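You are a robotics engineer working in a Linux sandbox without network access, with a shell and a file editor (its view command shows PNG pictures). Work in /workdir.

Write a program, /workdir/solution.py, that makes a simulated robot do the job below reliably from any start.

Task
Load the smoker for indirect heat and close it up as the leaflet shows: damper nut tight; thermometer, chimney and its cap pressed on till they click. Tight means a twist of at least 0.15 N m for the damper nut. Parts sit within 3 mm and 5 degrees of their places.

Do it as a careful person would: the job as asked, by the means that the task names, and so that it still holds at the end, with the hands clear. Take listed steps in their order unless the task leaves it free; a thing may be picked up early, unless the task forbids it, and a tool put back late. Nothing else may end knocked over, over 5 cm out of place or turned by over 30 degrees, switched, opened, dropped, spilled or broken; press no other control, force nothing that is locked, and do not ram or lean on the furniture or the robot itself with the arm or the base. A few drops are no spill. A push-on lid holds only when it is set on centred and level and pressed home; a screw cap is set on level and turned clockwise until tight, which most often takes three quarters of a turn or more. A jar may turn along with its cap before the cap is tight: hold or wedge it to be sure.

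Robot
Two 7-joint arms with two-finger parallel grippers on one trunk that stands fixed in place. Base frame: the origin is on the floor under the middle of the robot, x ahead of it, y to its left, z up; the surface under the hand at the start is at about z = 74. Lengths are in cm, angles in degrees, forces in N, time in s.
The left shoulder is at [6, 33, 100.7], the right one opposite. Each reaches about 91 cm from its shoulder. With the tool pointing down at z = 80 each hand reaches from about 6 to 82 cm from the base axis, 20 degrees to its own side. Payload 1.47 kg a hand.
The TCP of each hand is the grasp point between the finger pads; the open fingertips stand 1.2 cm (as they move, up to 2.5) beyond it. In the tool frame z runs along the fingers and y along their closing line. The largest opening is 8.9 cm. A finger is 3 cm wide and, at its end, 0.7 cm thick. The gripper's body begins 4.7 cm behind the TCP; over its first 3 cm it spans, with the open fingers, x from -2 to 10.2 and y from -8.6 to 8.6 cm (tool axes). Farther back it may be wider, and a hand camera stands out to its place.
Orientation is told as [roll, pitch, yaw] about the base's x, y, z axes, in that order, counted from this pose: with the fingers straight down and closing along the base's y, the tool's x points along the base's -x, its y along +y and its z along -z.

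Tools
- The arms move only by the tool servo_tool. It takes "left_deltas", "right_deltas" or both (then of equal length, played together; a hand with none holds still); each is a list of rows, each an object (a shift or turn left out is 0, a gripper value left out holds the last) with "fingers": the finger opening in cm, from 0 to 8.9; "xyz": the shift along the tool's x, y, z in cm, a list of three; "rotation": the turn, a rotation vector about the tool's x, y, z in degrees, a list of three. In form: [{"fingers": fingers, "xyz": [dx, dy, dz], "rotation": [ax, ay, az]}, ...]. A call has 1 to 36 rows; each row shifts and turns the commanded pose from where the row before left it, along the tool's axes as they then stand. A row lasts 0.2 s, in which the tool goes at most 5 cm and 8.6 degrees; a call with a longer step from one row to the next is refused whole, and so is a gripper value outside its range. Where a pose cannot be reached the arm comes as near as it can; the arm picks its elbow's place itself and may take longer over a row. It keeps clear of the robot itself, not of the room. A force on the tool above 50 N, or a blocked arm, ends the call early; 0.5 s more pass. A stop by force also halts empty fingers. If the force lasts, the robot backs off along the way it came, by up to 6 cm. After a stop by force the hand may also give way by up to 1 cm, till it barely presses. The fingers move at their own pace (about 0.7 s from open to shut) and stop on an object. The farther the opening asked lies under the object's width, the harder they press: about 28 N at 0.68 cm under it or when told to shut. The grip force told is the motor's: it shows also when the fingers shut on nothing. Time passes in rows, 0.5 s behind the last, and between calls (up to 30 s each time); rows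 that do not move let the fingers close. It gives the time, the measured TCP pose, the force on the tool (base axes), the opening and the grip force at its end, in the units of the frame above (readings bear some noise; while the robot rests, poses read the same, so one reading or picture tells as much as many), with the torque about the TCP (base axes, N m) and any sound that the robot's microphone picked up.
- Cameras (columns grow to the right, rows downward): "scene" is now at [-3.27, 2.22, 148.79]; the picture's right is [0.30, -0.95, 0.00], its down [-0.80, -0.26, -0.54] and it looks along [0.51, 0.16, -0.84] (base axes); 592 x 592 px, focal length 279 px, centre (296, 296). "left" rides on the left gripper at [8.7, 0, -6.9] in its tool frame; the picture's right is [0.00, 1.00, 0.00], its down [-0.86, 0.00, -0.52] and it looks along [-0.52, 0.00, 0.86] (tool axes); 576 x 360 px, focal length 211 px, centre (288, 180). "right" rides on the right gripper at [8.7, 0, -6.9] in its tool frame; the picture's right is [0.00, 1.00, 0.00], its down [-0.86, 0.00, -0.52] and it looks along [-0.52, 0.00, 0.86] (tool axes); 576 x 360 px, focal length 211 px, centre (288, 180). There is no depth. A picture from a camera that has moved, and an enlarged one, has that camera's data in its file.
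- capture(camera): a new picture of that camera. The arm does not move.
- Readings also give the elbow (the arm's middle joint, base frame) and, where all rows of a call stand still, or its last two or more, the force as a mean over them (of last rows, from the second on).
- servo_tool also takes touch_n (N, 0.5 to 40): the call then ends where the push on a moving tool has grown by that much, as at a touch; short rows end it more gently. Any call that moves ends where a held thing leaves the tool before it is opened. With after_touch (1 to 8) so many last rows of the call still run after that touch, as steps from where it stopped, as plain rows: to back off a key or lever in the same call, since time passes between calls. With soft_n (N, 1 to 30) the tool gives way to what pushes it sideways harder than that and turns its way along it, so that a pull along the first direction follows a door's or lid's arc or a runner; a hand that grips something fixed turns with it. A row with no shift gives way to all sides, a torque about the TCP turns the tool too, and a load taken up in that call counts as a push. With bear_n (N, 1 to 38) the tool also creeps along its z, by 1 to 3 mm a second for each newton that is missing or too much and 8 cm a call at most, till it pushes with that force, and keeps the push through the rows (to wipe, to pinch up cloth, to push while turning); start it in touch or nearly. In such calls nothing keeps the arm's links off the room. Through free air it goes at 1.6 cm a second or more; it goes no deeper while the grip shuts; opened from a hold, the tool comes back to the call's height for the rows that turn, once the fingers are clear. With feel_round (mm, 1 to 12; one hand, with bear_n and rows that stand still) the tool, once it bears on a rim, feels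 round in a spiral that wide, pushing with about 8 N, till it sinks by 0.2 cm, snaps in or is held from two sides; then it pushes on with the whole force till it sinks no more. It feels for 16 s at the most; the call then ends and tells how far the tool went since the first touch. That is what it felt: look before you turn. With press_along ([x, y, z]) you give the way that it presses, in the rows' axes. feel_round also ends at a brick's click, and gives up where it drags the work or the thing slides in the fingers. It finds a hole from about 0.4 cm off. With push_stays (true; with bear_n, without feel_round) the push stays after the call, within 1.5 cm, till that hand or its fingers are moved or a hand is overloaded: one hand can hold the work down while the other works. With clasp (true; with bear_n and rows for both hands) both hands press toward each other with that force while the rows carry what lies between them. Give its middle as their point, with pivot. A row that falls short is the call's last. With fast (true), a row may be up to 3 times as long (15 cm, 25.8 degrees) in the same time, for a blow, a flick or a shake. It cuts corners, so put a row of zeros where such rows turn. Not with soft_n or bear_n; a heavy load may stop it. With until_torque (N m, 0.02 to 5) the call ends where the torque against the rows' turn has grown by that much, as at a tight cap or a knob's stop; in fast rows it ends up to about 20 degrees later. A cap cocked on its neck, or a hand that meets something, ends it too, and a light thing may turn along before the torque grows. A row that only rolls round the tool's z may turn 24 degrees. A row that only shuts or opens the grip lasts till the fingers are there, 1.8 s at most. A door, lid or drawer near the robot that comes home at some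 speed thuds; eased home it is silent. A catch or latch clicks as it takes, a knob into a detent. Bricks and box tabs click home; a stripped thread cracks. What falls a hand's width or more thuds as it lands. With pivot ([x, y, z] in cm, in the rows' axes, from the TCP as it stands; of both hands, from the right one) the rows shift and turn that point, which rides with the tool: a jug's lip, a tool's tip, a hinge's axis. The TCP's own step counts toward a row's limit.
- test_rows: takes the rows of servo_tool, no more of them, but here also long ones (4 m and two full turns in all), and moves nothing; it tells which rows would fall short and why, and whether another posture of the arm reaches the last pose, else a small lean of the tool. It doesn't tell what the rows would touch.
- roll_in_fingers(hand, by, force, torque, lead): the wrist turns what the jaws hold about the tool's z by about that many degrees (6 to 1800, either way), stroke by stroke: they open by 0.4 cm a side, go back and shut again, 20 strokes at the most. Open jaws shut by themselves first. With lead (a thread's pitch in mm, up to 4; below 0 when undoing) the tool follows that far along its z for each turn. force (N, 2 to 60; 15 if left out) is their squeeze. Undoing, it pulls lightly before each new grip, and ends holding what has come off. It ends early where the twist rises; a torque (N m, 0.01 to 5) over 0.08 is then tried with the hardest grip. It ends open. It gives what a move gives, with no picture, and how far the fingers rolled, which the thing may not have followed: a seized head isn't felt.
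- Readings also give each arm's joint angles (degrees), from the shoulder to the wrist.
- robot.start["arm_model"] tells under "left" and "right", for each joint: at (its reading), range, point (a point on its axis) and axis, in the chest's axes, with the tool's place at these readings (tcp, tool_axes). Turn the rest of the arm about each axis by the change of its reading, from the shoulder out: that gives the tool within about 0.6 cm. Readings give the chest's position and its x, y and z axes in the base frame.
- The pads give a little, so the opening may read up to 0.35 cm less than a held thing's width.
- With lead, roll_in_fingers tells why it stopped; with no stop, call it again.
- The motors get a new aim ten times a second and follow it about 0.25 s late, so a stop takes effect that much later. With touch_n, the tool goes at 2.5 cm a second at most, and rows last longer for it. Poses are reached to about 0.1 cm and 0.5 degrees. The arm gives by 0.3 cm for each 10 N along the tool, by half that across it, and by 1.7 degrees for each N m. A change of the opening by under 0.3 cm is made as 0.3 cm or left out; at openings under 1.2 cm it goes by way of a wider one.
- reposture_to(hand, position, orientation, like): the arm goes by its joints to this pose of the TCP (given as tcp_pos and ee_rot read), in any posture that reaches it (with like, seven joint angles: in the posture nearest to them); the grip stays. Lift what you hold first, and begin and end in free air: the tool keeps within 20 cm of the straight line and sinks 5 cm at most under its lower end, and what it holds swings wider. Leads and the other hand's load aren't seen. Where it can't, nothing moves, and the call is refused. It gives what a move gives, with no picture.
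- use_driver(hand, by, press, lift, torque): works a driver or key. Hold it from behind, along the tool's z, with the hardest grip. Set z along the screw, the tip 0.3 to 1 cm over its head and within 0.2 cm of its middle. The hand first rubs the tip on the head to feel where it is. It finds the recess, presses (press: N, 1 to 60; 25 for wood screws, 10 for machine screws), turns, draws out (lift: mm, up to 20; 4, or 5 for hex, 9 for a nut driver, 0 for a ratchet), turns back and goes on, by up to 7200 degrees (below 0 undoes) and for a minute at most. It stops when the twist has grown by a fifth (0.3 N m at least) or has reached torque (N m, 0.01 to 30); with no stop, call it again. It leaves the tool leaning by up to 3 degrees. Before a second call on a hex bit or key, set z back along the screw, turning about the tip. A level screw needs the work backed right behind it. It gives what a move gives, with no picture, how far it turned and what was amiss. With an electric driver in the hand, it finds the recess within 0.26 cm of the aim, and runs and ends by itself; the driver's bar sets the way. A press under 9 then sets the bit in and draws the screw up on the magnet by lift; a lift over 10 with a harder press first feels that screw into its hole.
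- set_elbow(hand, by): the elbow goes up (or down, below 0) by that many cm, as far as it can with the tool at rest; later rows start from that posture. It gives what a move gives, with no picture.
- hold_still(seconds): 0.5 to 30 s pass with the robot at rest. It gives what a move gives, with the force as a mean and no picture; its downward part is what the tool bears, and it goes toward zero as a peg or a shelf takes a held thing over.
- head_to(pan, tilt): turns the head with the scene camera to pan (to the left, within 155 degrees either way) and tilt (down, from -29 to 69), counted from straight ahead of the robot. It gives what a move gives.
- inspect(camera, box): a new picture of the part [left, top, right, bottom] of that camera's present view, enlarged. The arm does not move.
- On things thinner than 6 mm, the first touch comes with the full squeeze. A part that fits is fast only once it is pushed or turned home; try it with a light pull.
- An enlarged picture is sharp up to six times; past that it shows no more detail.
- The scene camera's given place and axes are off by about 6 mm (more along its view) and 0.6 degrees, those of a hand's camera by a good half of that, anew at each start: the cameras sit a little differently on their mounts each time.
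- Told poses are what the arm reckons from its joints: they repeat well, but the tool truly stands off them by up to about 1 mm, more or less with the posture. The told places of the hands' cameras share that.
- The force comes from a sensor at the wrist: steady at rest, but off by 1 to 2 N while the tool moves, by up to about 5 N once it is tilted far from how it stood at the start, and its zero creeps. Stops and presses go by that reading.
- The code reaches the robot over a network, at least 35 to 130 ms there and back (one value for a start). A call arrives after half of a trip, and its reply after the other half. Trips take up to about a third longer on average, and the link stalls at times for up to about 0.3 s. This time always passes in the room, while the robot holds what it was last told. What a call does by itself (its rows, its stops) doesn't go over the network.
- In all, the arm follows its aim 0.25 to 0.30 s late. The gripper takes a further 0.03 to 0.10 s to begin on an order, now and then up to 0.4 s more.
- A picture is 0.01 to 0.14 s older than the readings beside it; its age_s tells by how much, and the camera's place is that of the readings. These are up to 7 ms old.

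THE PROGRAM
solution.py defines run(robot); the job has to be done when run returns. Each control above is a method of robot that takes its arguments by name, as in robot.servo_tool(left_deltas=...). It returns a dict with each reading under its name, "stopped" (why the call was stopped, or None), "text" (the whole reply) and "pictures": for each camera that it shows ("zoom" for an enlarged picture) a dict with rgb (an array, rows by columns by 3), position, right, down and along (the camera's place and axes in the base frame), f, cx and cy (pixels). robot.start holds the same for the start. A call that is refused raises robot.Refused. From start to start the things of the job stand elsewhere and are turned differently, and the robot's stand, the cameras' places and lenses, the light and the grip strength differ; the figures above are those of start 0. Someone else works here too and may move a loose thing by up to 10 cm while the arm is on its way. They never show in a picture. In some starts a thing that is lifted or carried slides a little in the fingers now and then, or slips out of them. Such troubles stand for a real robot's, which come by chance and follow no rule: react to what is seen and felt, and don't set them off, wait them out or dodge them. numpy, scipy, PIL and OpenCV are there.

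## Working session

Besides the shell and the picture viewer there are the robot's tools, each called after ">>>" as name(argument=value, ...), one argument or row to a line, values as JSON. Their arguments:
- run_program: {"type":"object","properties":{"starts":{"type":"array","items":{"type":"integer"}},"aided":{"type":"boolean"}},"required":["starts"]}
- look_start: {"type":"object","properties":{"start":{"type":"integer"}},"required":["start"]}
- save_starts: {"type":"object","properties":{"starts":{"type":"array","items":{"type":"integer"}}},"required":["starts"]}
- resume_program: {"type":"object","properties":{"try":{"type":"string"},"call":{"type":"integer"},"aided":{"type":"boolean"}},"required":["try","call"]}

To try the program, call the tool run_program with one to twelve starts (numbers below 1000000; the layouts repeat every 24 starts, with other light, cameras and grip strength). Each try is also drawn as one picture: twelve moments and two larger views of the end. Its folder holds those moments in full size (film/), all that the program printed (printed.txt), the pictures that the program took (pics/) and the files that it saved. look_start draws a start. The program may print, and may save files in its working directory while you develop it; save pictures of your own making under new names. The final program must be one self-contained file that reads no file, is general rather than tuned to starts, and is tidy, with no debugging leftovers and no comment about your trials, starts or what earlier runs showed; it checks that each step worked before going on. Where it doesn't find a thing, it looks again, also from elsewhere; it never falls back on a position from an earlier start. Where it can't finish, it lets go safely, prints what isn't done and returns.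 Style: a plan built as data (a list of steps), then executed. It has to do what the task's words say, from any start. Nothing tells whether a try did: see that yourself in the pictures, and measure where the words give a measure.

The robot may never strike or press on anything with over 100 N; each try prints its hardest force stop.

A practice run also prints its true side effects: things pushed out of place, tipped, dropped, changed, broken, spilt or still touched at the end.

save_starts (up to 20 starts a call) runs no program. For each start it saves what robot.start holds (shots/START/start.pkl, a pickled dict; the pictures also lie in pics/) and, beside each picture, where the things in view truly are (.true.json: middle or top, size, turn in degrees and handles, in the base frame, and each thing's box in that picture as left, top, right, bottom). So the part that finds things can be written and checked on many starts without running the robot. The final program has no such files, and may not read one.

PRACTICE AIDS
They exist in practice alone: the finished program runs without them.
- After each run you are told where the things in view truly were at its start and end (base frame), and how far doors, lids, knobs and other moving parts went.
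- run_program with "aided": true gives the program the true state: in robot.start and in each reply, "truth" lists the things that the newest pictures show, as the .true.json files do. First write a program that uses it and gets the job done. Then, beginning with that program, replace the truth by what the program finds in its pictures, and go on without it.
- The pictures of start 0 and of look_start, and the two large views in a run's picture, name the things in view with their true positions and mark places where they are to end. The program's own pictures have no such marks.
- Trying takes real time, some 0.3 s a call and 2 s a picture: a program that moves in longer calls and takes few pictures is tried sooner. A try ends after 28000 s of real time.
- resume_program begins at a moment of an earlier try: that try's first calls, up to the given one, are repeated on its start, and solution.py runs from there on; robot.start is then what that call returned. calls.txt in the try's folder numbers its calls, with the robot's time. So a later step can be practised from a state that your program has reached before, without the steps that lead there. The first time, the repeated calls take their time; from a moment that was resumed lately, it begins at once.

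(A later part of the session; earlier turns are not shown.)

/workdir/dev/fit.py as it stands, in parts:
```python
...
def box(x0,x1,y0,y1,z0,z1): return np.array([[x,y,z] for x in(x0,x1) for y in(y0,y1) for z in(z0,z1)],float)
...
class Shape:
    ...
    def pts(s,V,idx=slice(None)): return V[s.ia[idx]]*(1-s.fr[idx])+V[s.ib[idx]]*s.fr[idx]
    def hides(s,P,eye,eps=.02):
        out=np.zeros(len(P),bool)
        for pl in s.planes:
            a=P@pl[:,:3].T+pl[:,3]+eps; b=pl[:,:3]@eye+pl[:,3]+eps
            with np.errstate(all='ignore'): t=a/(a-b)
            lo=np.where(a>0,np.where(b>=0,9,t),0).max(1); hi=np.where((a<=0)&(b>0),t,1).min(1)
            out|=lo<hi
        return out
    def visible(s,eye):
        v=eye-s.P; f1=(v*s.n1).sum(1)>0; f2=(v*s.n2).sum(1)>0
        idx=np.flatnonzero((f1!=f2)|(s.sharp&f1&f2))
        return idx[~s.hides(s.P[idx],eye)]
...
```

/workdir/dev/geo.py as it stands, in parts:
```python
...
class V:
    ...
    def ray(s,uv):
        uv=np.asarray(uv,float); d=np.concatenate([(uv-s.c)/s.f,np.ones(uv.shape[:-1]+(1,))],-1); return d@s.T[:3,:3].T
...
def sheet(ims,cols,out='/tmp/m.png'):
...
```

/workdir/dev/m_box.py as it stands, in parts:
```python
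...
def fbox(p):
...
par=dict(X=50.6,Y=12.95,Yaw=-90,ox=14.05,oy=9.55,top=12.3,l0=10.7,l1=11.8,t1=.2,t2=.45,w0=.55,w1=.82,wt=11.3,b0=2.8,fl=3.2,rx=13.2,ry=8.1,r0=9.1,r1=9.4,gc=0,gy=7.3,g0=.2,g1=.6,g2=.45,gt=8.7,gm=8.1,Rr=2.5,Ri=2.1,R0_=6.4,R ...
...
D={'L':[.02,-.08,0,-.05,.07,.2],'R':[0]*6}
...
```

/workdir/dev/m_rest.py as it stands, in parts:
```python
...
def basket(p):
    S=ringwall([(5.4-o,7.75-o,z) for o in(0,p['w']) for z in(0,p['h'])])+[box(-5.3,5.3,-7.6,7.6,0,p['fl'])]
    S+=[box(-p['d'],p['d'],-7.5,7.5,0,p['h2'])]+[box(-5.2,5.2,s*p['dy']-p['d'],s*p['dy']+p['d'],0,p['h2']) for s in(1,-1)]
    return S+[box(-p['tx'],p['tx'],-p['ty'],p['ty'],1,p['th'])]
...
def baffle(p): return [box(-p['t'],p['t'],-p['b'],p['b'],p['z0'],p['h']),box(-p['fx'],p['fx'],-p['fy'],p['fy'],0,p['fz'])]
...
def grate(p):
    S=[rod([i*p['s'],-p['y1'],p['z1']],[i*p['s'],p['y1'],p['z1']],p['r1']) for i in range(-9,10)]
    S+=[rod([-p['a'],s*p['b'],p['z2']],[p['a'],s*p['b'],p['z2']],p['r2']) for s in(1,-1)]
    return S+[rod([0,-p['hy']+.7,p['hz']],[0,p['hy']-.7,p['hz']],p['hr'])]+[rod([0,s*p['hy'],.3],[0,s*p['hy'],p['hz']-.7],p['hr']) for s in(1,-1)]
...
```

View /tmp/m.png

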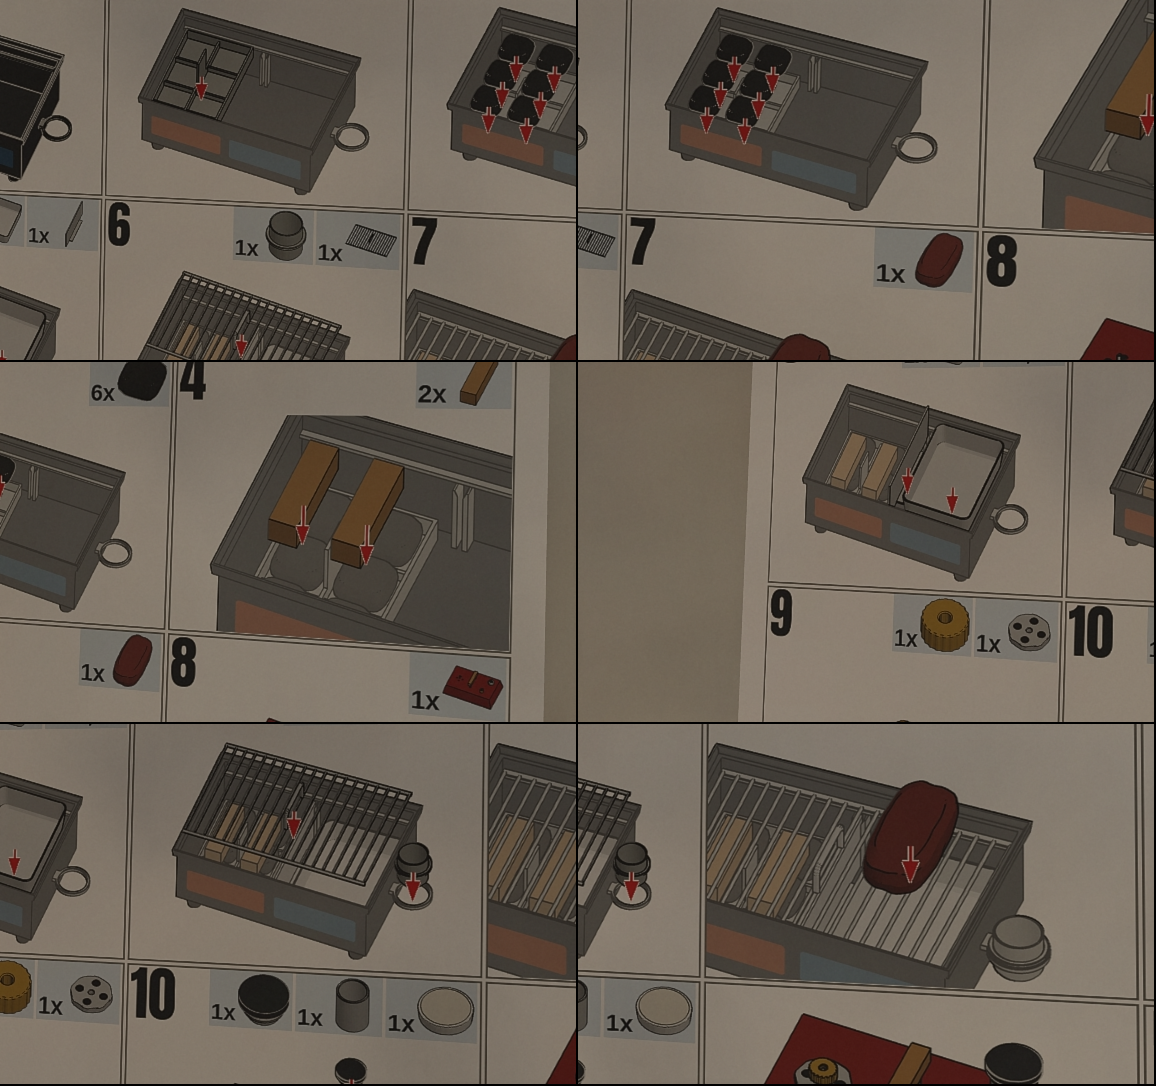

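```bash
cd /workdir; cat > dev/leaf.py <<'E'
from fit import *
import m_box, m_rest, pickle
from scipy.optimize import least_squares
from scipy.ndimage import gaussian_filter, map_coordinates
pb=pickle.load(open('dev/par_box.pkl','rb'))
pb.update(ox=14.05,oy=9.55)
BOX=Shape(m_box.fbox(pb),.3)
def load(n):
    v=V('runs/009_start0/'+n+'.pkl'); return v
# rectify onto the leaflet plane first (plane estimated from the pictures), then an affine camera
import json
t=[t for t in json.load(open('shots/0/pics/000_scene.true.json'))['things']] if 0 else None
E
python - <<'E'
import json,glob,pickle
print(glob.glob('/workdir/shots/0/pics/*'))
d=pickle.load(open('/workdir/runs/009_start0/leaf10_0.pkl','rb'))
print(d['truth']); print(d['position'],d['along'],d['right'],d['f'],d['cx'],d['cy'])
E
```

```text
['/workdir/shots/0/pics/000_scene.png', '/workdir/shots/0/pics/000_left.json', '/workdir/shots/0/pics/000_left.png', '/workdir/shots/0/pics/000_scene.json', '/workdir/shots/0/pics/000_scene.true.json', '/workdir/shots/0/pics/000_right.true.json', '/workdir/shots/0/pics/000_right.png', '/workdir/shots/0/pics/000_left.true.json', '/workdir/shots/0/pics/000_right.json']
[{'name': 'smoker firebox', 'centre': [50.5, 10.6, 80.1], 'size': [32.8, 19.1, 12.3], 'yaw': -90.0, 'tilt': 0, 'foot_top_z': [74.0, 86.3]}, {'name': 'charcoal basket', 'centre': [30.1, 60.4, 77.0], 'size': [10.8, 15.5, 6.0], 'yaw': -84.0, 'tilt': 0, 'foot_top_z': [74.0, 80.0]}, {'name': 'charcoal briquette', 'centre': [36.4, 35.7, 75.4], 'size': [4.2, 4.2, 2.8], 'yaw': -76.0, 'tilt': 0, 'foot_top_z': [74.0, 76.8]}, {'name': 'charcoal briquette', 'centre': [29.2, 33.8, 75.4], 'size': [4.2, 4.2, 2.8], 'yaw': 15.0, 'tilt': 0, 'foot_top_z': [74.0, 76.8]}, {'name': 'charcoal briquette', 'centre': [26.5, 27.4, 75.4], 'size':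 [4.2, 4.2, 2.8], 'yaw': 84.0, 'tilt': 0, 'foot_top_z': [74.0, 76.8]}, {'name': 'charcoal briquette', 'centre': [68.2, 41.5, 75.4], 'size': [4.2, 4.2, 2.8], 'yaw': -95.0, 'tilt': 0, 'foot_top_z': [74.0, 76.8]}, {'name': 'charcoal briquette', 'centre': [36.8, 28.1, 75.4], 'size': [4.2, 4.2, 2.8], 'yaw': -90.0, 'tilt': 0, 'foot_top_z': [74.0, 76.8]}, {'name': 'charcoal briquette', 'centre': [36.6, 18.4, 75.4], 'size': [4.2, 4.2, 2.8], 'yaw': -114.0, 'tilt': 0, 'foot_top_z': [74.0, 76.8]}, {'name': 'hickory stick', 'centre': [29.8, 8.1, 75.2], 'size': [2.4, 9.0, 2.4], 'yaw': 1.0, 'tilt': 0, 'foot_top_z': [74.0, 76.4]}, {'name': 'hickory stick', 'centre': [36.8, 8.7, 75.2], 'size': [2.4, 9.0, 2.4], 'yaw': 4.0, 'tilt': 0, 'foot_top_z': [74.0, 76.4]}, {'name': 'heat baffle', 'centre': [36.2, -7.3, 77.2], 'size': [2.6, 16.0, 6.4], 'yaw': 4.0, 'tilt': 0, 'foot_top_z': [74.0, 80.4]}, {'name': 'drip pan', 'centre': [32.9, -25.1, 76.1], 'size': [10.8, 15.5, 4.2], 'yaw': -1.0, 'tilt': 0, 'foot_top_z': [74.0, 78.2]}, {'name': 'cooking grate', 'centre': [49.3, -21.7, 75.9], 'size': [26.0, 17.1, 3.8], 'yaw': -89.0, 'tilt': 0, 'foot_top_z': [74.0, 77.8]}, {'name': 'peppered brisket piece', 'centre': [29.0, -7.7, 76.0], 'size': [5.7, 12.0, 4.0], 'yaw': 11.0, 'tilt': 0, 'foot_top_z': [74.0, 78.0]}, {'name': 'smoker lid', 'centre': [52.2, 44.9, 79.2], 'size': [27.0, 18.0, 10.4], 'yaw': -93.0, 'tilt': 0, 'foot_top_z': [74.0, 84.4]}, {'name': 'vent damper', 'centre': [75.8, -7.5, 74.4], 'size': [5.2, 5.2, 0.8], 'yaw': -65.0, 'tilt': 0, 'foot_top_z': [74.0, 74.8]}]
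[ 60.59  14.11 107.44] [ 0.9756  0.1723 -0.1365] [-0.1733  0.9849  0.0038] 761.2 705.6 252.0
```

```bash
cd /workdir; cat > dev/leaf.py <<'E'
from fit import *
import m_box, m_rest, pickle,sys
from scipy.optimize import least_squares
from scipy.ndimage import gaussian_filter, map_coordinates,gaussian_filter1d
pb=pickle.load(open('dev/par_box.pkl','rb'))
BOXS=m_box.fbox(pb)
def rectified(n,ppc=110):
    v=V('runs/009_start0/'+n+'.pkl'); X=84.
    c=v.ray([[0,0],[575,0],[0,359],[575,359]]); c=v.T[:3,3]+c*((X-v.T[0,3])/c[:,:1])
    y=np.arange(c[:,1].max(),c[:,1].min(),-1/ppc); z=np.arange(c[:,2].max(),c[:,2].min(),-1/ppc)
    Y,Z=np.meshgrid(y,z); uv=v.proj(np.stack([Y*0+X,Y,Z],-1)).astype(np.float32)
    return cv2.remap(v.rgb,uv[...,0],uv[...,1],cv2.INTER_CUBIC)
def img(n): return V('runs/009_start0/'+n+'.pkl').rgb[::-1,::-1].copy()
def proj(M,P):
    q=np.asarray(P,float)@M[:,:3].T+M[:,3]; return q[...,:2]/q[...,2:]
def mk(x): return np.r_[x[:8],x[8:11]*1e-3,1].reshape(3,4)
def eye(M):
    d=np.cross(M[0,:3],M[1,:3]); d/=np.linalg.norm(d); return d*np.sign(d[2])*3000
def lines(g,M,P,D,reach):
    uv=proj(M,P); t=proj(M,P+.01*D)-uv; t/=np.linalg.norm(t,axis=1,keepdims=True)+1e-9; n=np.c_[-t[:,1],t[:,0]]
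    s=np.arange(-reach-3,reach+3.1,.25); G=uv[:,None,None]+s[None,:,None,None]*n[:,None,None]+np.array([-1.5,0,1.5])[None,None,:,None]*t[:,None,None]
    pr=map_coordinates(g,[G[...,1],G[...,0]],order=3,mode='nearest').mean(2)
    r=gaussian_filter1d(pr,3.,axis=1,order=2)*16*np.exp(-.5*(s/reach)**2)*(abs(s)<=reach)
    i=r.argmax(1); w=r.max(1); ins=(uv>2).all(1)&(uv[:,0]<574)&(uv[:,1]<358)
    return uv+s[i][:,None]*n,n,ins*w**2/(w**2+.05**2)
def fitpanel(n,pts,parts,par):
    im=img(n); g=np.log(im.astype(float).mean(2)+6)
    P=np.array([p for p,_ in pts],float); U=np.array([u for _,u in pts],float)
    A=np.linalg.lstsq(np.c_[P,np.ones(len(P))],U,rcond=None)[0].T; x=np.r_[A.ravel(),0,0,0]
    keys=list(par); x=np.r_[x,[par[k] for k in keys]]
    for reach in(4,3,2.5,2,1.5,1.5,1.2):
        S=Shape(BOXS+parts(dict(zip(keys,x[11:]))),.3); M=mk(x); idx=S.visible(eye(M))
        q,nn,w=lines(g,M,S.P[idx],S.D[idx],reach)
        def res(x):
            Vv=np.vstack(BOXS+parts(dict(zip(keys,x[11:]))))
            return np.r_[((proj(mk(x),S.pts(Vv,idx))-q)*nn).sum(1)*w,.3*x[8:11]]
        x=least_squares(res,x,loss='cauchy',f_scale=reach/4).x
    print(n,{k:round(v,2) for k,v in zip(keys,x[11:])},np.median(abs(res(x))).round(2),x[8:11].round(2))
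    S=Shape(BOXS+parts(dict(zip(keys,x[11:]))),.4); M=mk(x); idx=S.visible(eye(M)); uv=proj(M,S.P[idx])
    o=cv2.resize((255*(im/255.)**.6).astype(np.uint8),None,fx=2,fy=2,interpolation=cv2.INTER_CUBIC)
    for u in (uv+.5)*2-.5: cv2.circle(o,tuple(np.round(u*16).astype(int)),12,(0,255,0),-1,cv2.LINE_AA,4)
    a=np.maximum(uv.min(0)*2-20,0).astype(int); b=(uv.max(0)*2+20).astype(int)
    return o[a[1]:b[1],a[0]:b[0]],M
FL,FR,NR,NL=(-14.05,9.55,12.3),(14.05,9.55,12.3),(14.05,-9.55,12.3),(-14.05,-9.55,12.3)
RING=(16.3,0,6.6); BR=(13.5,-9,2.5); BL=(-13.5,-9,2.5)
bk=m_rest.basket(dict(w=.3,h=2.2,fl=.3,d=.11,h2=1.6,dy=2.5,tx=.1,ty=1.6,th=6))
sh=lambda S,x,y,z:[s+[x,y,z] for s in S]
stick=[box(-1.2,1.2,-4.5,4.5,0,2.4)]
briq=[m_rest.sup(2.1,2.1,1.4,.69,.47)]
meat=[m_rest.sup(2.85,6,2,.58,.63)]
pan=m_rest.pan(dict(a=5.4,b=7.75,r=1.2,h=4.2,a0=4.9,b0=7.3,r0=1,w=.12))
baf=m_rest.baffle(dict(t=.12,b=8,z0=0,h=6.4,fx=1.3,fy=4.7,fz=.3))
if __name__=='__main__':
    ims=[]
    ims.append(fitpanel('leaf00_1',[(FL,(182,9)),(FR,(361,56)),(NL,(139,97)),(RING,(351,136)),(BR,(313,188)),(BL,(142,137))],lambda p:sh(bk,p['x'],0,p['z']),dict(x=-7,z=8))[0])
    ims.append(fitpanel('leaf00_0',[(FL,(139,8)),(FR,(350,62)),(NL,(87,105)),(RING,(339,147)),(BR,(289,204)),(BL,(93,151))],lambda p:sh(bk,p['x'],0,3),dict(x=-7))[0])
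    ims.append(fitpanel('leaf10_2',[(FL,(270,22)),(FR,(443,72)),(NL,(227,117)),(RING,(432,156)),(BR,(394,211)),(BL,(230,158))],lambda p:sh(stick,p['x1'],p['y'],6.1)+sh(stick,p['x2'],p['y'],6.1)+sh(pan,p['x'],0,p['z'])+sh(baf,0,0,p['zb']),dict(x1=-9.5,x2=-4.5,y=0,x=7,z=8,zb=8))[0])
    sheet(ims,2)
E
PYTHONPATH=dev python dev/leaf.py
```

```text
Traceback (most recent call last):
  File "/workdir/dev/leaf.py", line 1, in <module>
    from fit import *
  File "/workdir/dev/fit.py", line 1, in <module>
    from geo import *
  File "/workdir/dev/geo.py", line 1, in <module>
    import numpy as np, cv2, pickle
ModuleNotFoundError: No module named 'cv2'
```

View /tmp/m.png

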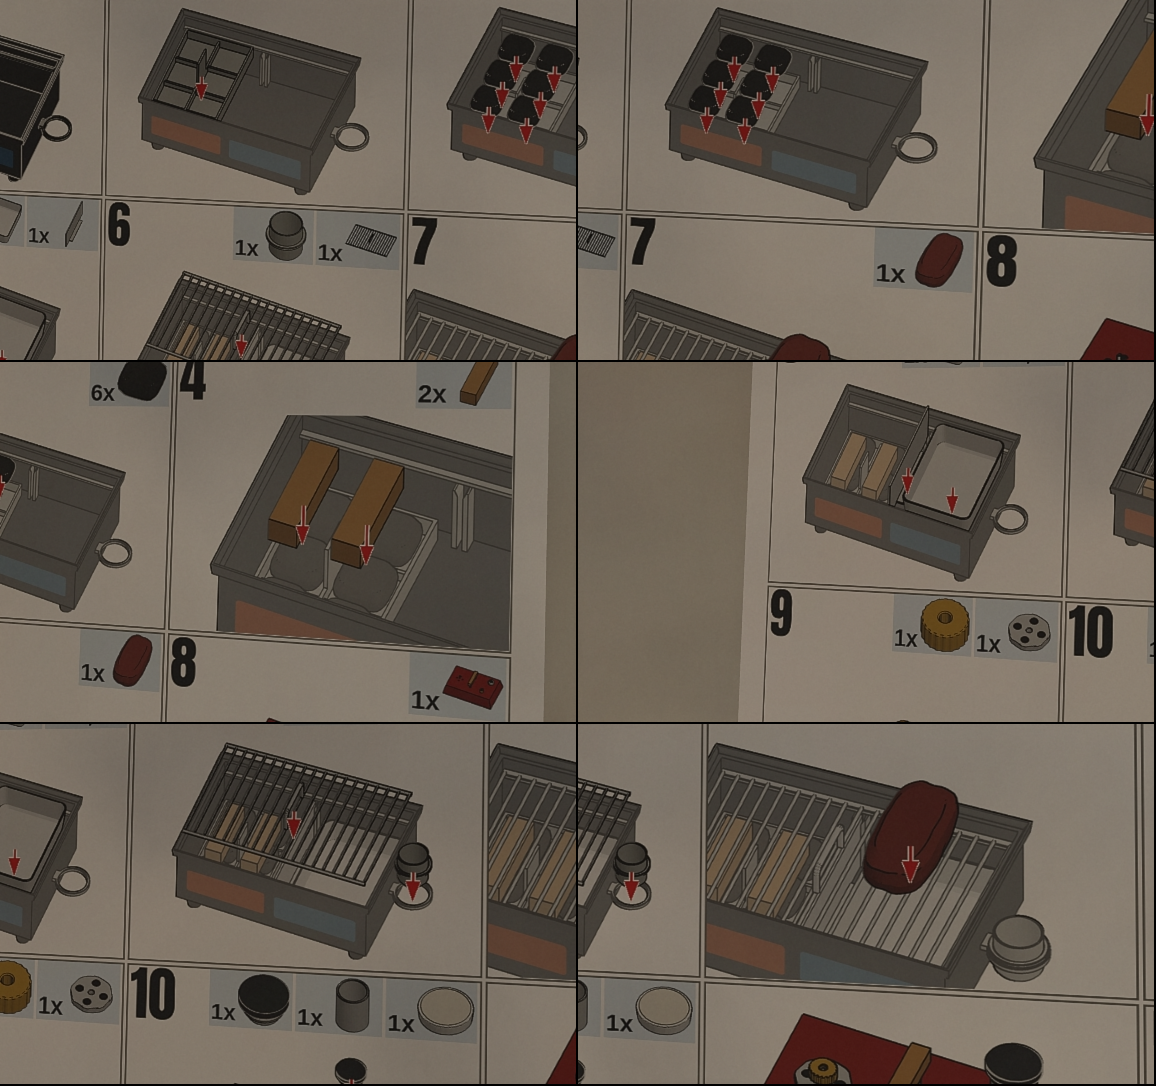

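```bash
cd /workdir; echo $PYTHONPATH; time python dev/leaf.py
```

```text
leaf00_1 {'x': np.float64(-6.84), 'z': np.float64(7.9)} 0.26 [-1.65 -0.74  0.01]
leaf00_0 {'x': np.float64(-6.14)} 0.15 [-1.79 -0.76  0.75]
leaf10_2 {'x1': np.float64(-9.02), 'x2': np.float64(-3.6), 'y': np.float64(-0.02), 'x': np.float64(7.27), 'z': np.float64(7.96), 'zb': np.float64(7.76)} 0.2 [-1.77 -0.49  1.63]
real	0m3.856s
user	0m6.144s
sys	0m0.435s
```

View /tmp/m.png

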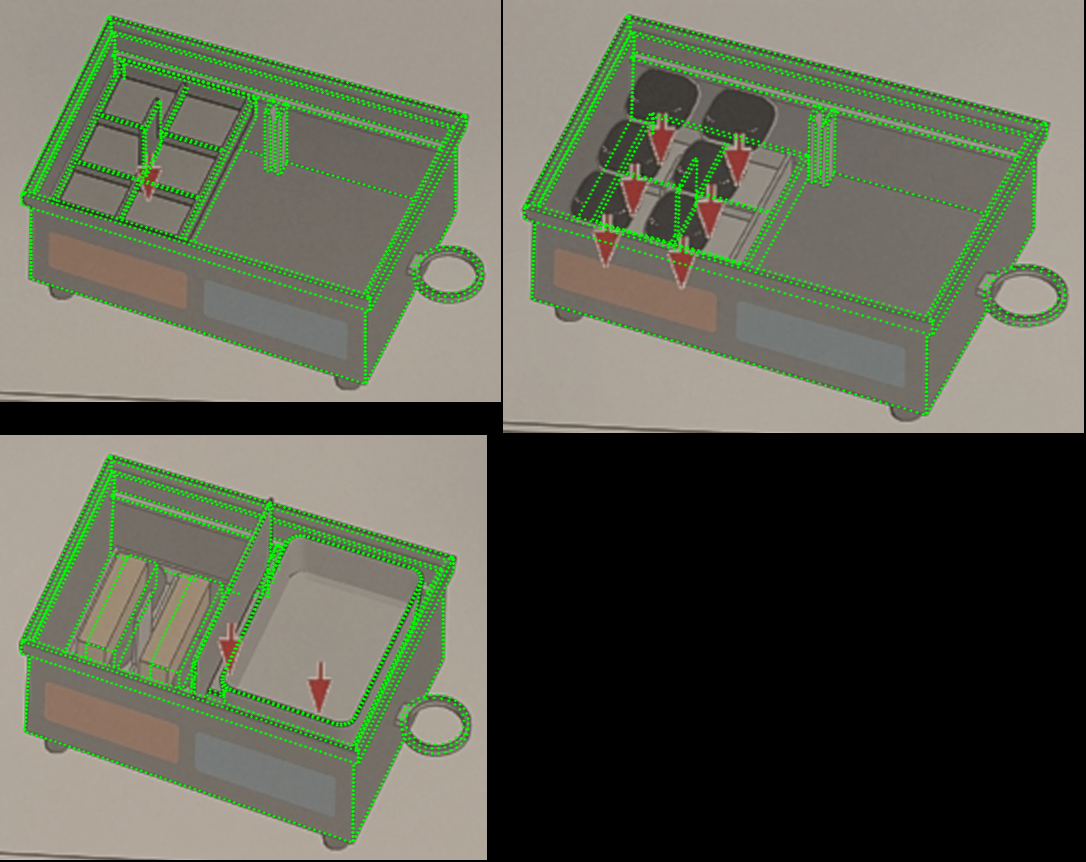

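```bash
cd /workdir; cat > dev/leaf2.py <<'E'
from leaf import *
def scan(n,M,part,xs,ys,zs,extra=[]):
    im=img(n); g=np.log(im.astype(float).mean(2)+6); out=[]
    S=Shape(part,.25); e=eye(M); idx=S.visible(e); O=Shape(BOXS+extra,2)
    for x in xs:
      for y in ys:
        for z in zs:
            P=S.P[idx]+[x,y,z]; k=~O.hides(P,e); P=P[k]; D=S.D[idx][k]
            uv=proj(M,P); t=proj(M,P+.01*D)-uv; t/=np.linalg.norm(t,axis=1,keepdims=True)+1e-9; nn=np.c_[-t[:,1],t[:,0]]
            f=lambda s:map_coordinates(g,[(uv+s*nn)[:,1],(uv+s*nn)[:,0]],order=1,mode='nearest')
            out.append((np.clip(np.minimum(f(1.5),f(-1.5))-f(0),-.1,.2).mean(),x,y,z))
    out.sort(reverse=True); print(n,[tuple(np.round(o,3).tolist()) for o in out[:4]]); return out[0][1:]
def show(n,M,solids):
    im=img(n); S=Shape(BOXS+solids,.4); idx=S.visible(eye(M)); idx=idx[S.sol[idx]>=len(BOXS)]; uv=proj(M,S.P[idx])
    o=cv2.resize((255*(im/255.)**.6).astype(np.uint8),None,fx=3,fy=3,interpolation=cv2.INTER_CUBIC)
    for u in (uv+.5)*3-.5: cv2.circle(o,tuple(np.round(u*16).astype(int)),12,(0,255,0),-1,cv2.LINE_AA,4)
    a=np.maximum(uv.min(0)*3-30,0).astype(int); b=(uv.max(0)*3+30).astype(int)
    return o[a[1]:b[1],a[0]:b[0]]
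r=lambda a,b,s=.1:np.arange(a,b+.001,s)
no=lambda p:[]
ims=[]
_,M=fitpanel('leaf00_1',[(FL,(182,9)),(FR,(361,56)),(NL,(139,97)),(RING,(351,136)),(BR,(313,188)),(BL,(142,137))],no,{})
p=scan('leaf00_1',M,bk,r(-8,-6),[0],r(6,10)); ims.append(show('leaf00_1',M,sh(bk,*p)))
_,M=fitpanel('leaf00_0',[(FL,(139,8)),(FR,(350,62)),(NL,(87,105)),(RING,(339,147)),(BR,(289,204)),(BL,(93,151))],no,{})
p=scan('leaf00_0',M,bk,r(-8,-6,.05),[0],[3]); ims.append(show('leaf00_0',M,sh(bk,*p)))
_,M=fitpanel('leaf10_2',[(FL,(270,22)),(FR,(443,72)),(NL,(227,117)),(RING,(432,156)),(BR,(394,211)),(BL,(230,158))],no,{})
a=scan('leaf10_2',M,stick,r(-11,-8),r(-1,1),[6.1]);b=scan('leaf10_2',M,stick,r(-6,-3),r(-1,1),[6.1]); c=scan('leaf10_2',M,pan,r(6,8),[0],r(6,10)); d=scan('leaf10_2',M,baf,[0],[0],r(6,10))
ims.append(show('leaf10_2',M,sh(stick,*a)+sh(stick,*b)+sh(pan,*c)+sh(baf,*d)))
sheet(ims,3)
E
time python dev/leaf2.py
```

```text
leaf00_1 {} 0.27 [-1.62 -0.8   0.25]
leaf00_1 [(0.055, -7.2, 0.0, 7.9), (0.053, -7.2, 0.0, 7.8), (0.05, -7.1, 0.0, 8.1), (0.046, -7.2, 0.0, 8.0)]
leaf00_0 {} 0.18 [-1.76 -0.79  0.86]
leaf00_0 [(0.005, -7.15, 0.0, 3.0), (0.001, -7.1, 0.0, 3.0), (-0.016, -7.2, 0.0, 3.0), (-0.018, -7.05, 0.0, 3.0)]
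leaf10_2 {} 0.25 [-1.63 -0.52  1.33]
leaf10_2 [(0.106, -9.8, -0.1, 6.1), (0.105, -9.8, -0.2, 6.1), (0.095, -9.7, -0.2, 6.1), (0.093, -9.8, -0.0, 6.1)]
leaf10_2 [(0.14, -4.5, -0.2, 6.1), (0.133, -4.5, -0.3, 6.1), (0.126, -4.5, -0.1, 6.1), (0.123, -4.5, -0.4, 6.1)]
leaf10_2 [(0.112, 7.2, 0.0, 7.6), (0.104, 7.3, 0.0, 8.0), (0.098, 7.2, 0.0, 7.7), (0.095, 7.3, 0.0, 7.8)]
leaf10_2 [(0.047, 0.0, 0.0, 7.7), (0.045, 0.0, 0.0, 7.8), (0.042, 0.0, 0.0, 7.6), (0.039, 0.0, 0.0, 7.9)]
real	0m8.782s
user	0m10.809s
sys	0m0.275s
```

View /tmp/m.png

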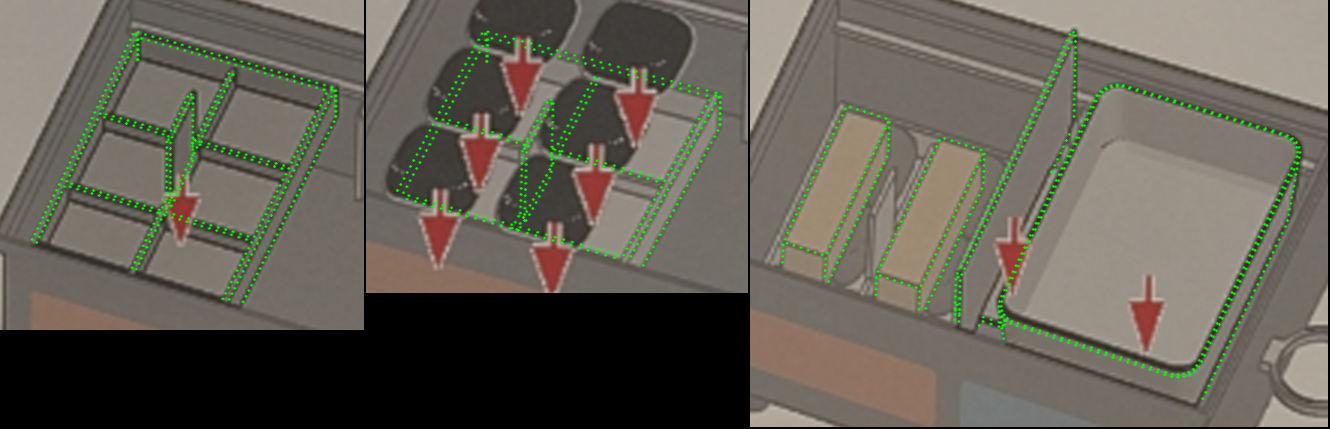

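```bash
cd /workdir; cat > dev/leaf3.py <<'E'
exec(open('dev/leaf2.py').read().split("ims=[]")[0])
def scan2(n,M,part,xs,ys,zs,f):
    im=img(n).astype(float); g=f(im); out=[]
    S=Shape(part,.25,crease=90); e=eye(M); idx=S.visible(e); cen=S.V.mean(0)
    for x in xs:
      for y in ys:
        for z in zs:
            P=S.P[idx]+[x,y,z]; D=S.D[idx]
            uv=proj(M,P); t=proj(M,P+.01*D)-uv; t/=np.linalg.norm(t,axis=1,keepdims=True)+1e-9; nn=np.c_[-t[:,1],t[:,0]]
            nn*=np.sign(((uv-proj(M,cen+[x,y,z]))*nn).sum(1))[:,None]
            ff=lambda s:map_coordinates(g,[(uv+s*nn)[:,1],(uv+s*nn)[:,0]],order=1,mode='nearest')
            out.append((np.clip(ff(1.5)-ff(-1.5),-.1,.8).mean(),x,y,z))
    out.sort(reverse=True); print(n,[tuple(np.round(o,3).tolist()) for o in out[:3]]); return out[0][1:]
ims=[]
_,M=fitpanel('leaf00_0',[(FL,(139,8)),(FR,(350,62)),(NL,(87,105)),(RING,(339,147)),(BR,(289,204)),(BL,(93,151))],no,{})
L=lambda im:np.log(im.mean(2)+6)
S=[]
for x in(-9.8,-4.6):
    p=scan2('leaf00_0',M,briq,r(x-.6,x+.6),[0],r(7,12),L); S+=sh(briq,*p)
    for y in(-5,5): S+=sh(briq,*scan2('leaf00_0',M,briq,r(x-.6,x+.6),r(y-.6,y+.6),[p[2]],L))
ims.append(show('leaf00_0',M,S))
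# panel 7
A=np.array([[0,0]])
pts=[(FL,(138,20)),(FR,(454,97)),(RING,(440,221)),((14.05,-9.55,12.3),(370,240)),((0,3,13.4),(258,98)),((13.5,9,2.5),(447,180))]
o,M=fitpanel('leaf10_0',pts,no,{}); ims.append(o)
p=scan2('leaf10_0',M,meat,r(5,9),[0],r(11,17),L); ims.append(show('leaf10_0',M,sh(meat,*p)))
sheet(ims,3)
E
time python dev/leaf3.py
```

```text
leaf00_0 {} 0.18 [-1.76 -0.79  0.86]
leaf00_0 [(0.453, -9.9, 0.0, 8.4), (0.45, -9.9, 0.0, 8.3), (0.448, -9.8, 0.0, 8.9)]
leaf00_0 [(0.466, -9.9, -4.7, 8.4), (0.457, -9.9, -5.1, 8.4), (0.456, -9.9, -4.6, 8.4)]
leaf00_0 [(0.592, -9.9, 5.5, 8.4), (0.576, -9.9, 5.6, 8.4), (0.572, -10.0, 5.5, 8.4)]
leaf00_0 [(0.483, -4.5, 0.0, 8.9), (0.461, -4.5, 0.0, 9.0), (0.46, -4.6, 0.0, 8.9)]
leaf00_0 [(0.487, -4.5, -5.1, 8.9), (0.482, -4.5, -5.6, 8.9), (0.474, -4.5, -5.5, 8.9)]
leaf00_0 [(0.595, -4.5, 5.1, 8.9), (0.568, -4.5, 5.2, 8.9), (0.567, -4.6, 5.1, 8.9)]
leaf10_0 {} 0.08 [-1.47  1.48 -2.14]
leaf10_0 [(0.602, 7.3, 0.0, 14.2), (0.588, 7.3, 0.0, 14.1), (0.584, 7.3, 0.0, 14.3)]
real	0m3.309s
user	0m4.882s
sys	0m0.333s
```

View /tmp/m.png

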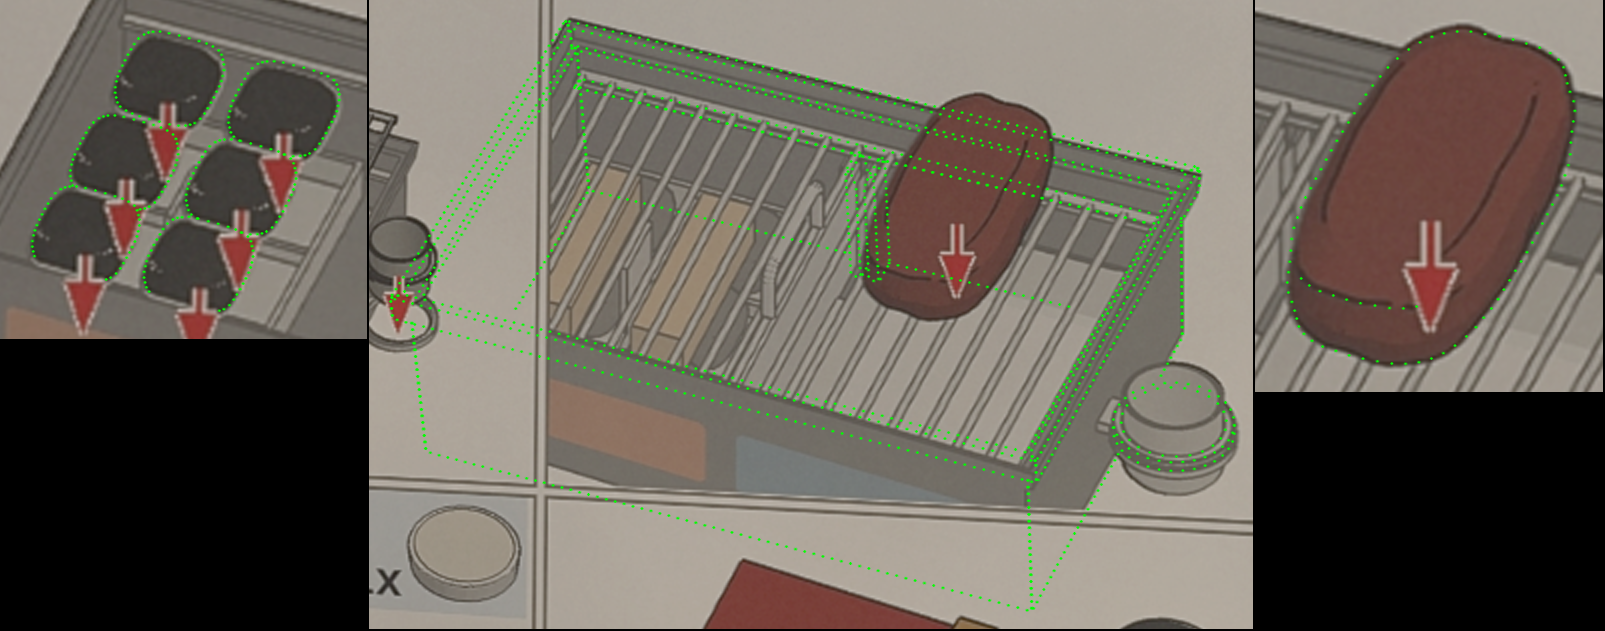

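```bash
cd /workdir; cat > dev/leaf4.py <<'E'
exec(open('dev/leaf3.py').read().split("\nims=[]")[0])
import leaf
gr=sh(m_rest.grate(dict(s=1.41,y1=8.36,z1=.31,r1=.16,a=13,b=8.36,z2=.2,r2=.17,hy=3,hz=3.57,hr=.22)),0,0,9.8)
# camera of the whole panel 6 (rectified), then only scale and shift are free for panel 7
def homog(n):
    v=V('runs/009_start0/'+n+'.pkl'); X=84.
    src=np.array([[0,0],[575,0],[0,359],[575,359]],float); d=v.ray(src); c=v.T[:3,3]+d*((X-v.T[0,3])/d[:,:1])
    return cv2.getPerspectiveTransform(np.float32(-c[:,1:]),np.float32([575,359]-src))
Ms=[]
for n,pts in (('leaf00_1',[(FL,(182,9)),(FR,(361,56)),(NL,(139,97)),(RING,(351,136)),(BR,(313,188)),(BL,(142,137))]),('leaf00_0',[(FL,(139,8)),(FR,(350,62)),(NL,(87,105)),(RING,(339,147)),(BR,(289,204)),(BL,(93,151))]),('leaf10_2',[(FL,(270,22)),(FR,(443,72)),(NL,(227,117)),(RING,(432,156)),(BR,(394,211)),(BL,(230,158))])):
    _,M=fitpanel(n,pts,no,{}); A=np.linalg.inv(homog(n))@M; A/=A[2,3]; 
    P=np.array([[0,0,8],[1,0,8],[0,1,8],[0,0,9.]]); u=proj(A,P); J=(u[1:]-u[0]).T; print((J/np.linalg.norm(J[0])).round(3)); Ms.append(J/np.linalg.norm(J[0]))
J=np.mean(Ms,0); H=homog('leaf10_0')
def mk2(x): return H@np.vstack([np.c_[x[0]*J+np.array([[0,x[3],0],[x[4],x[5],0]])*.01,x[1:3]],[0,0,0,1]])
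P=np.array([FL,FR,RING]); U=np.array([(138,20),(454,97),(440,221)])
x=least_squares(lambda x:np.r_[(proj(mk2(x),P)-U).ravel(),x[3:]*5],[.3,-20,-105,0,0,0]).x
im=img('leaf10_0'); g=np.log(im.astype(float).mean(2)+6); S=Shape(BOXS+gr,.3)
for reach in(3,2.5,2,1.5,1.5):
    M=mk2(x); idx=S.visible(eye(M)); uv=proj(M,S.P[idx]); idx=idx[(uv[:,0]>130)&(uv[:,1]<240)&~((uv[:,0]>282)&(uv[:,0]<385)&(uv[:,1]<172))]
    q,nn,w=lines(g,M,S.P[idx],S.D[idx],reach)
    x=least_squares(lambda x:np.r_[((proj(mk2(x),S.P[idx])-q)*nn).sum(1)*w,x[3:]*2],x,loss='cauchy',f_scale=reach/4).x
M=mk2(x); print(x)
L=lambda im:np.log(im.mean(2)+6)
p=scan2('leaf10_0',M,meat,r(5,9),[0],r(11,17),L)
sheet([show('leaf10_0',M,gr+sh(meat,*p))],1)
E
time python dev/leaf4.py
```

```text
leaf00_1 {} 0.27 [-1.62 -0.8   0.25]
[[ 0.934  0.356  0.002]
 [ 0.254 -0.713 -0.692]]
leaf00_0 {} 0.18 [-1.76 -0.79  0.86]
[[ 0.951  0.305 -0.037]
 [ 0.252 -0.703 -0.68 ]]
leaf10_2 {} 0.25 [-1.63 -0.52  1.33]
[[ 0.912  0.407  0.057]
 [ 0.26  -0.735 -0.691]]
[   0.32453867   -6.95274872 -101.00394892   -1.33423389   -0.48013142
    0.56968683]
leaf10_0 [(0.486, 6.8, 0.0, 14.8), (0.476, 6.8, 0.0, 14.7), (0.433, 6.7, 0.0, 14.9)]
real	0m4.578s
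user	0m7.564s
sys	0m0.296s
```

View /tmp/m.png

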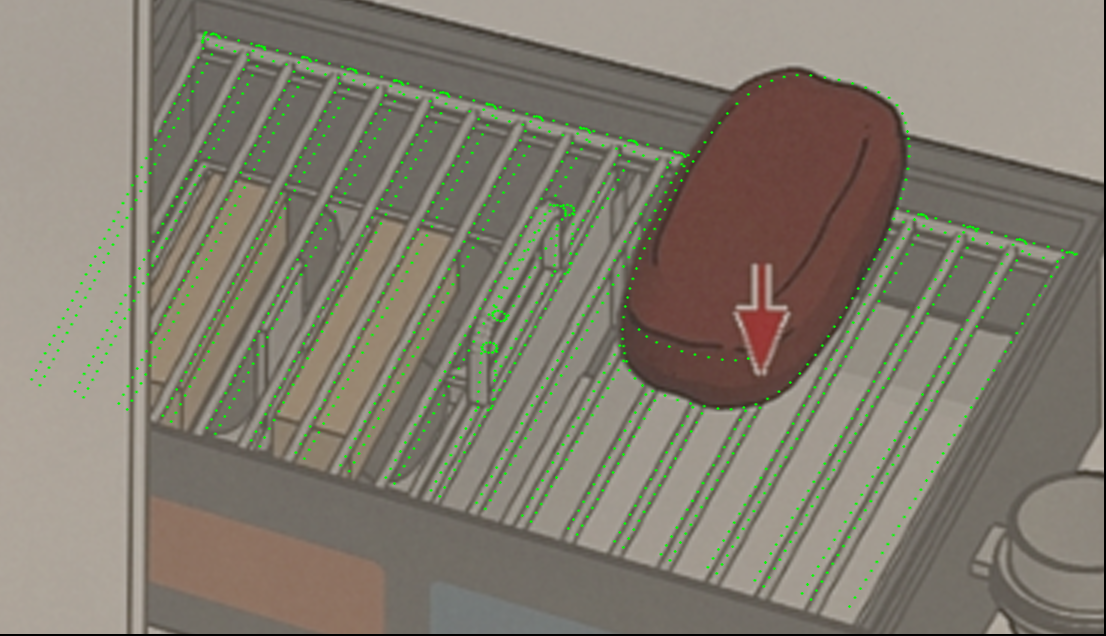

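```bash
cd /workdir; cat > dev/leaf5.py <<'E'
exec(open('dev/leaf3.py').read().split("\nims=[]")[0])
gr=sh(m_rest.grate(dict(s=1.41,y1=8.36,z1=.31,r1=.16,a=13,b=8.36,z2=.2,r2=.17,hy=3,hz=3.57,hr=.22)),0,0,9.8)
im=img('leaf10_0'); g=np.log(im.astype(float).mean(2)+6); S=Shape(BOXS+gr,.3)
_,M=fitpanel('leaf10_0',[(FL,(138,20)),(FR,(454,97)),(RING,(440,221)),((14.05,-9.55,12.3),(370,240)),((0,3,13.4),(258,98)),((13.5,9,2.5),(447,180))],no,{})
best=None; rng=np.random.default_rng(0); x0=np.r_[M.ravel()[:8],M.ravel()[8:11]*1e3]; x0[8:]=[-1.7,-.6,1]
P=np.array([FL,FR,RING,NR,(0,3,13.4),(0,-3,13.4),(0,-3,10.2),(13.5,9,2.5)]); U=proj(M,P)
idx0=S.visible(eye(M))
for t in range(25):
    Un=U+rng.normal(0,1.5,U.shape); x=least_squares(lambda x:np.r_[(proj(mk(x),P)-Un).ravel(),3*(x[8:]-x0[8:])],x0).x
    for reach in(3,2.5,2,1.5,1.5):
        M=mk(x); uv=proj(M,S.P[idx0]); idx=idx0[(uv[:,0]>130)&(uv[:,1]<240)&~((uv[:,0]>282)&(uv[:,0]<385)&(uv[:,1]<172))]
        q,nn,w=lines(g,M,S.P[idx],S.D[idx],reach)
        f=lambda x:np.r_[((proj(mk(x),S.P[idx])-q)*nn).sum(1)*w,.5*(x[8:]-x0[8:])]
        x=least_squares(f,x,loss='cauchy',f_scale=reach/4).x
    sc=(w*np.exp(-(((proj(mk(x),S.P[idx])-q)*nn).sum(1)/.4)**2)).sum()
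    if best is None or sc>best[0]: best=(sc,x)
M=mk(best[1]); print(best)
L=lambda im:np.log(im.mean(2)+6)
p=scan2('leaf10_0',M,meat,r(5,9),[0],r(11,17),L)
sheet([show('leaf10_0',M,gr+sh(meat,*p))],1)
E
time python dev/leaf5.py
```

```text
leaf10_0 {} 0.08 [-1.47  1.48 -2.14]
(np.float64(1295.8572820476704), array([ 1.04112742e+01,  4.02105021e+00, -1.07504341e+00,  2.58726632e+02,
        2.63637050e+00, -7.58209890e+00, -8.54845057e+00,  2.29516823e+02,
       -2.53860584e+00, -1.86364870e-01, -9.55763889e-01]))
leaf10_0 [(0.565, 7.6, 0.0, 14.4), (0.533, 7.7, 0.0, 14.5), (0.532, 7.6, 0.0, 14.3)]
real	0m11.370s
user	0m21.023s
sys	0m0.563s
```

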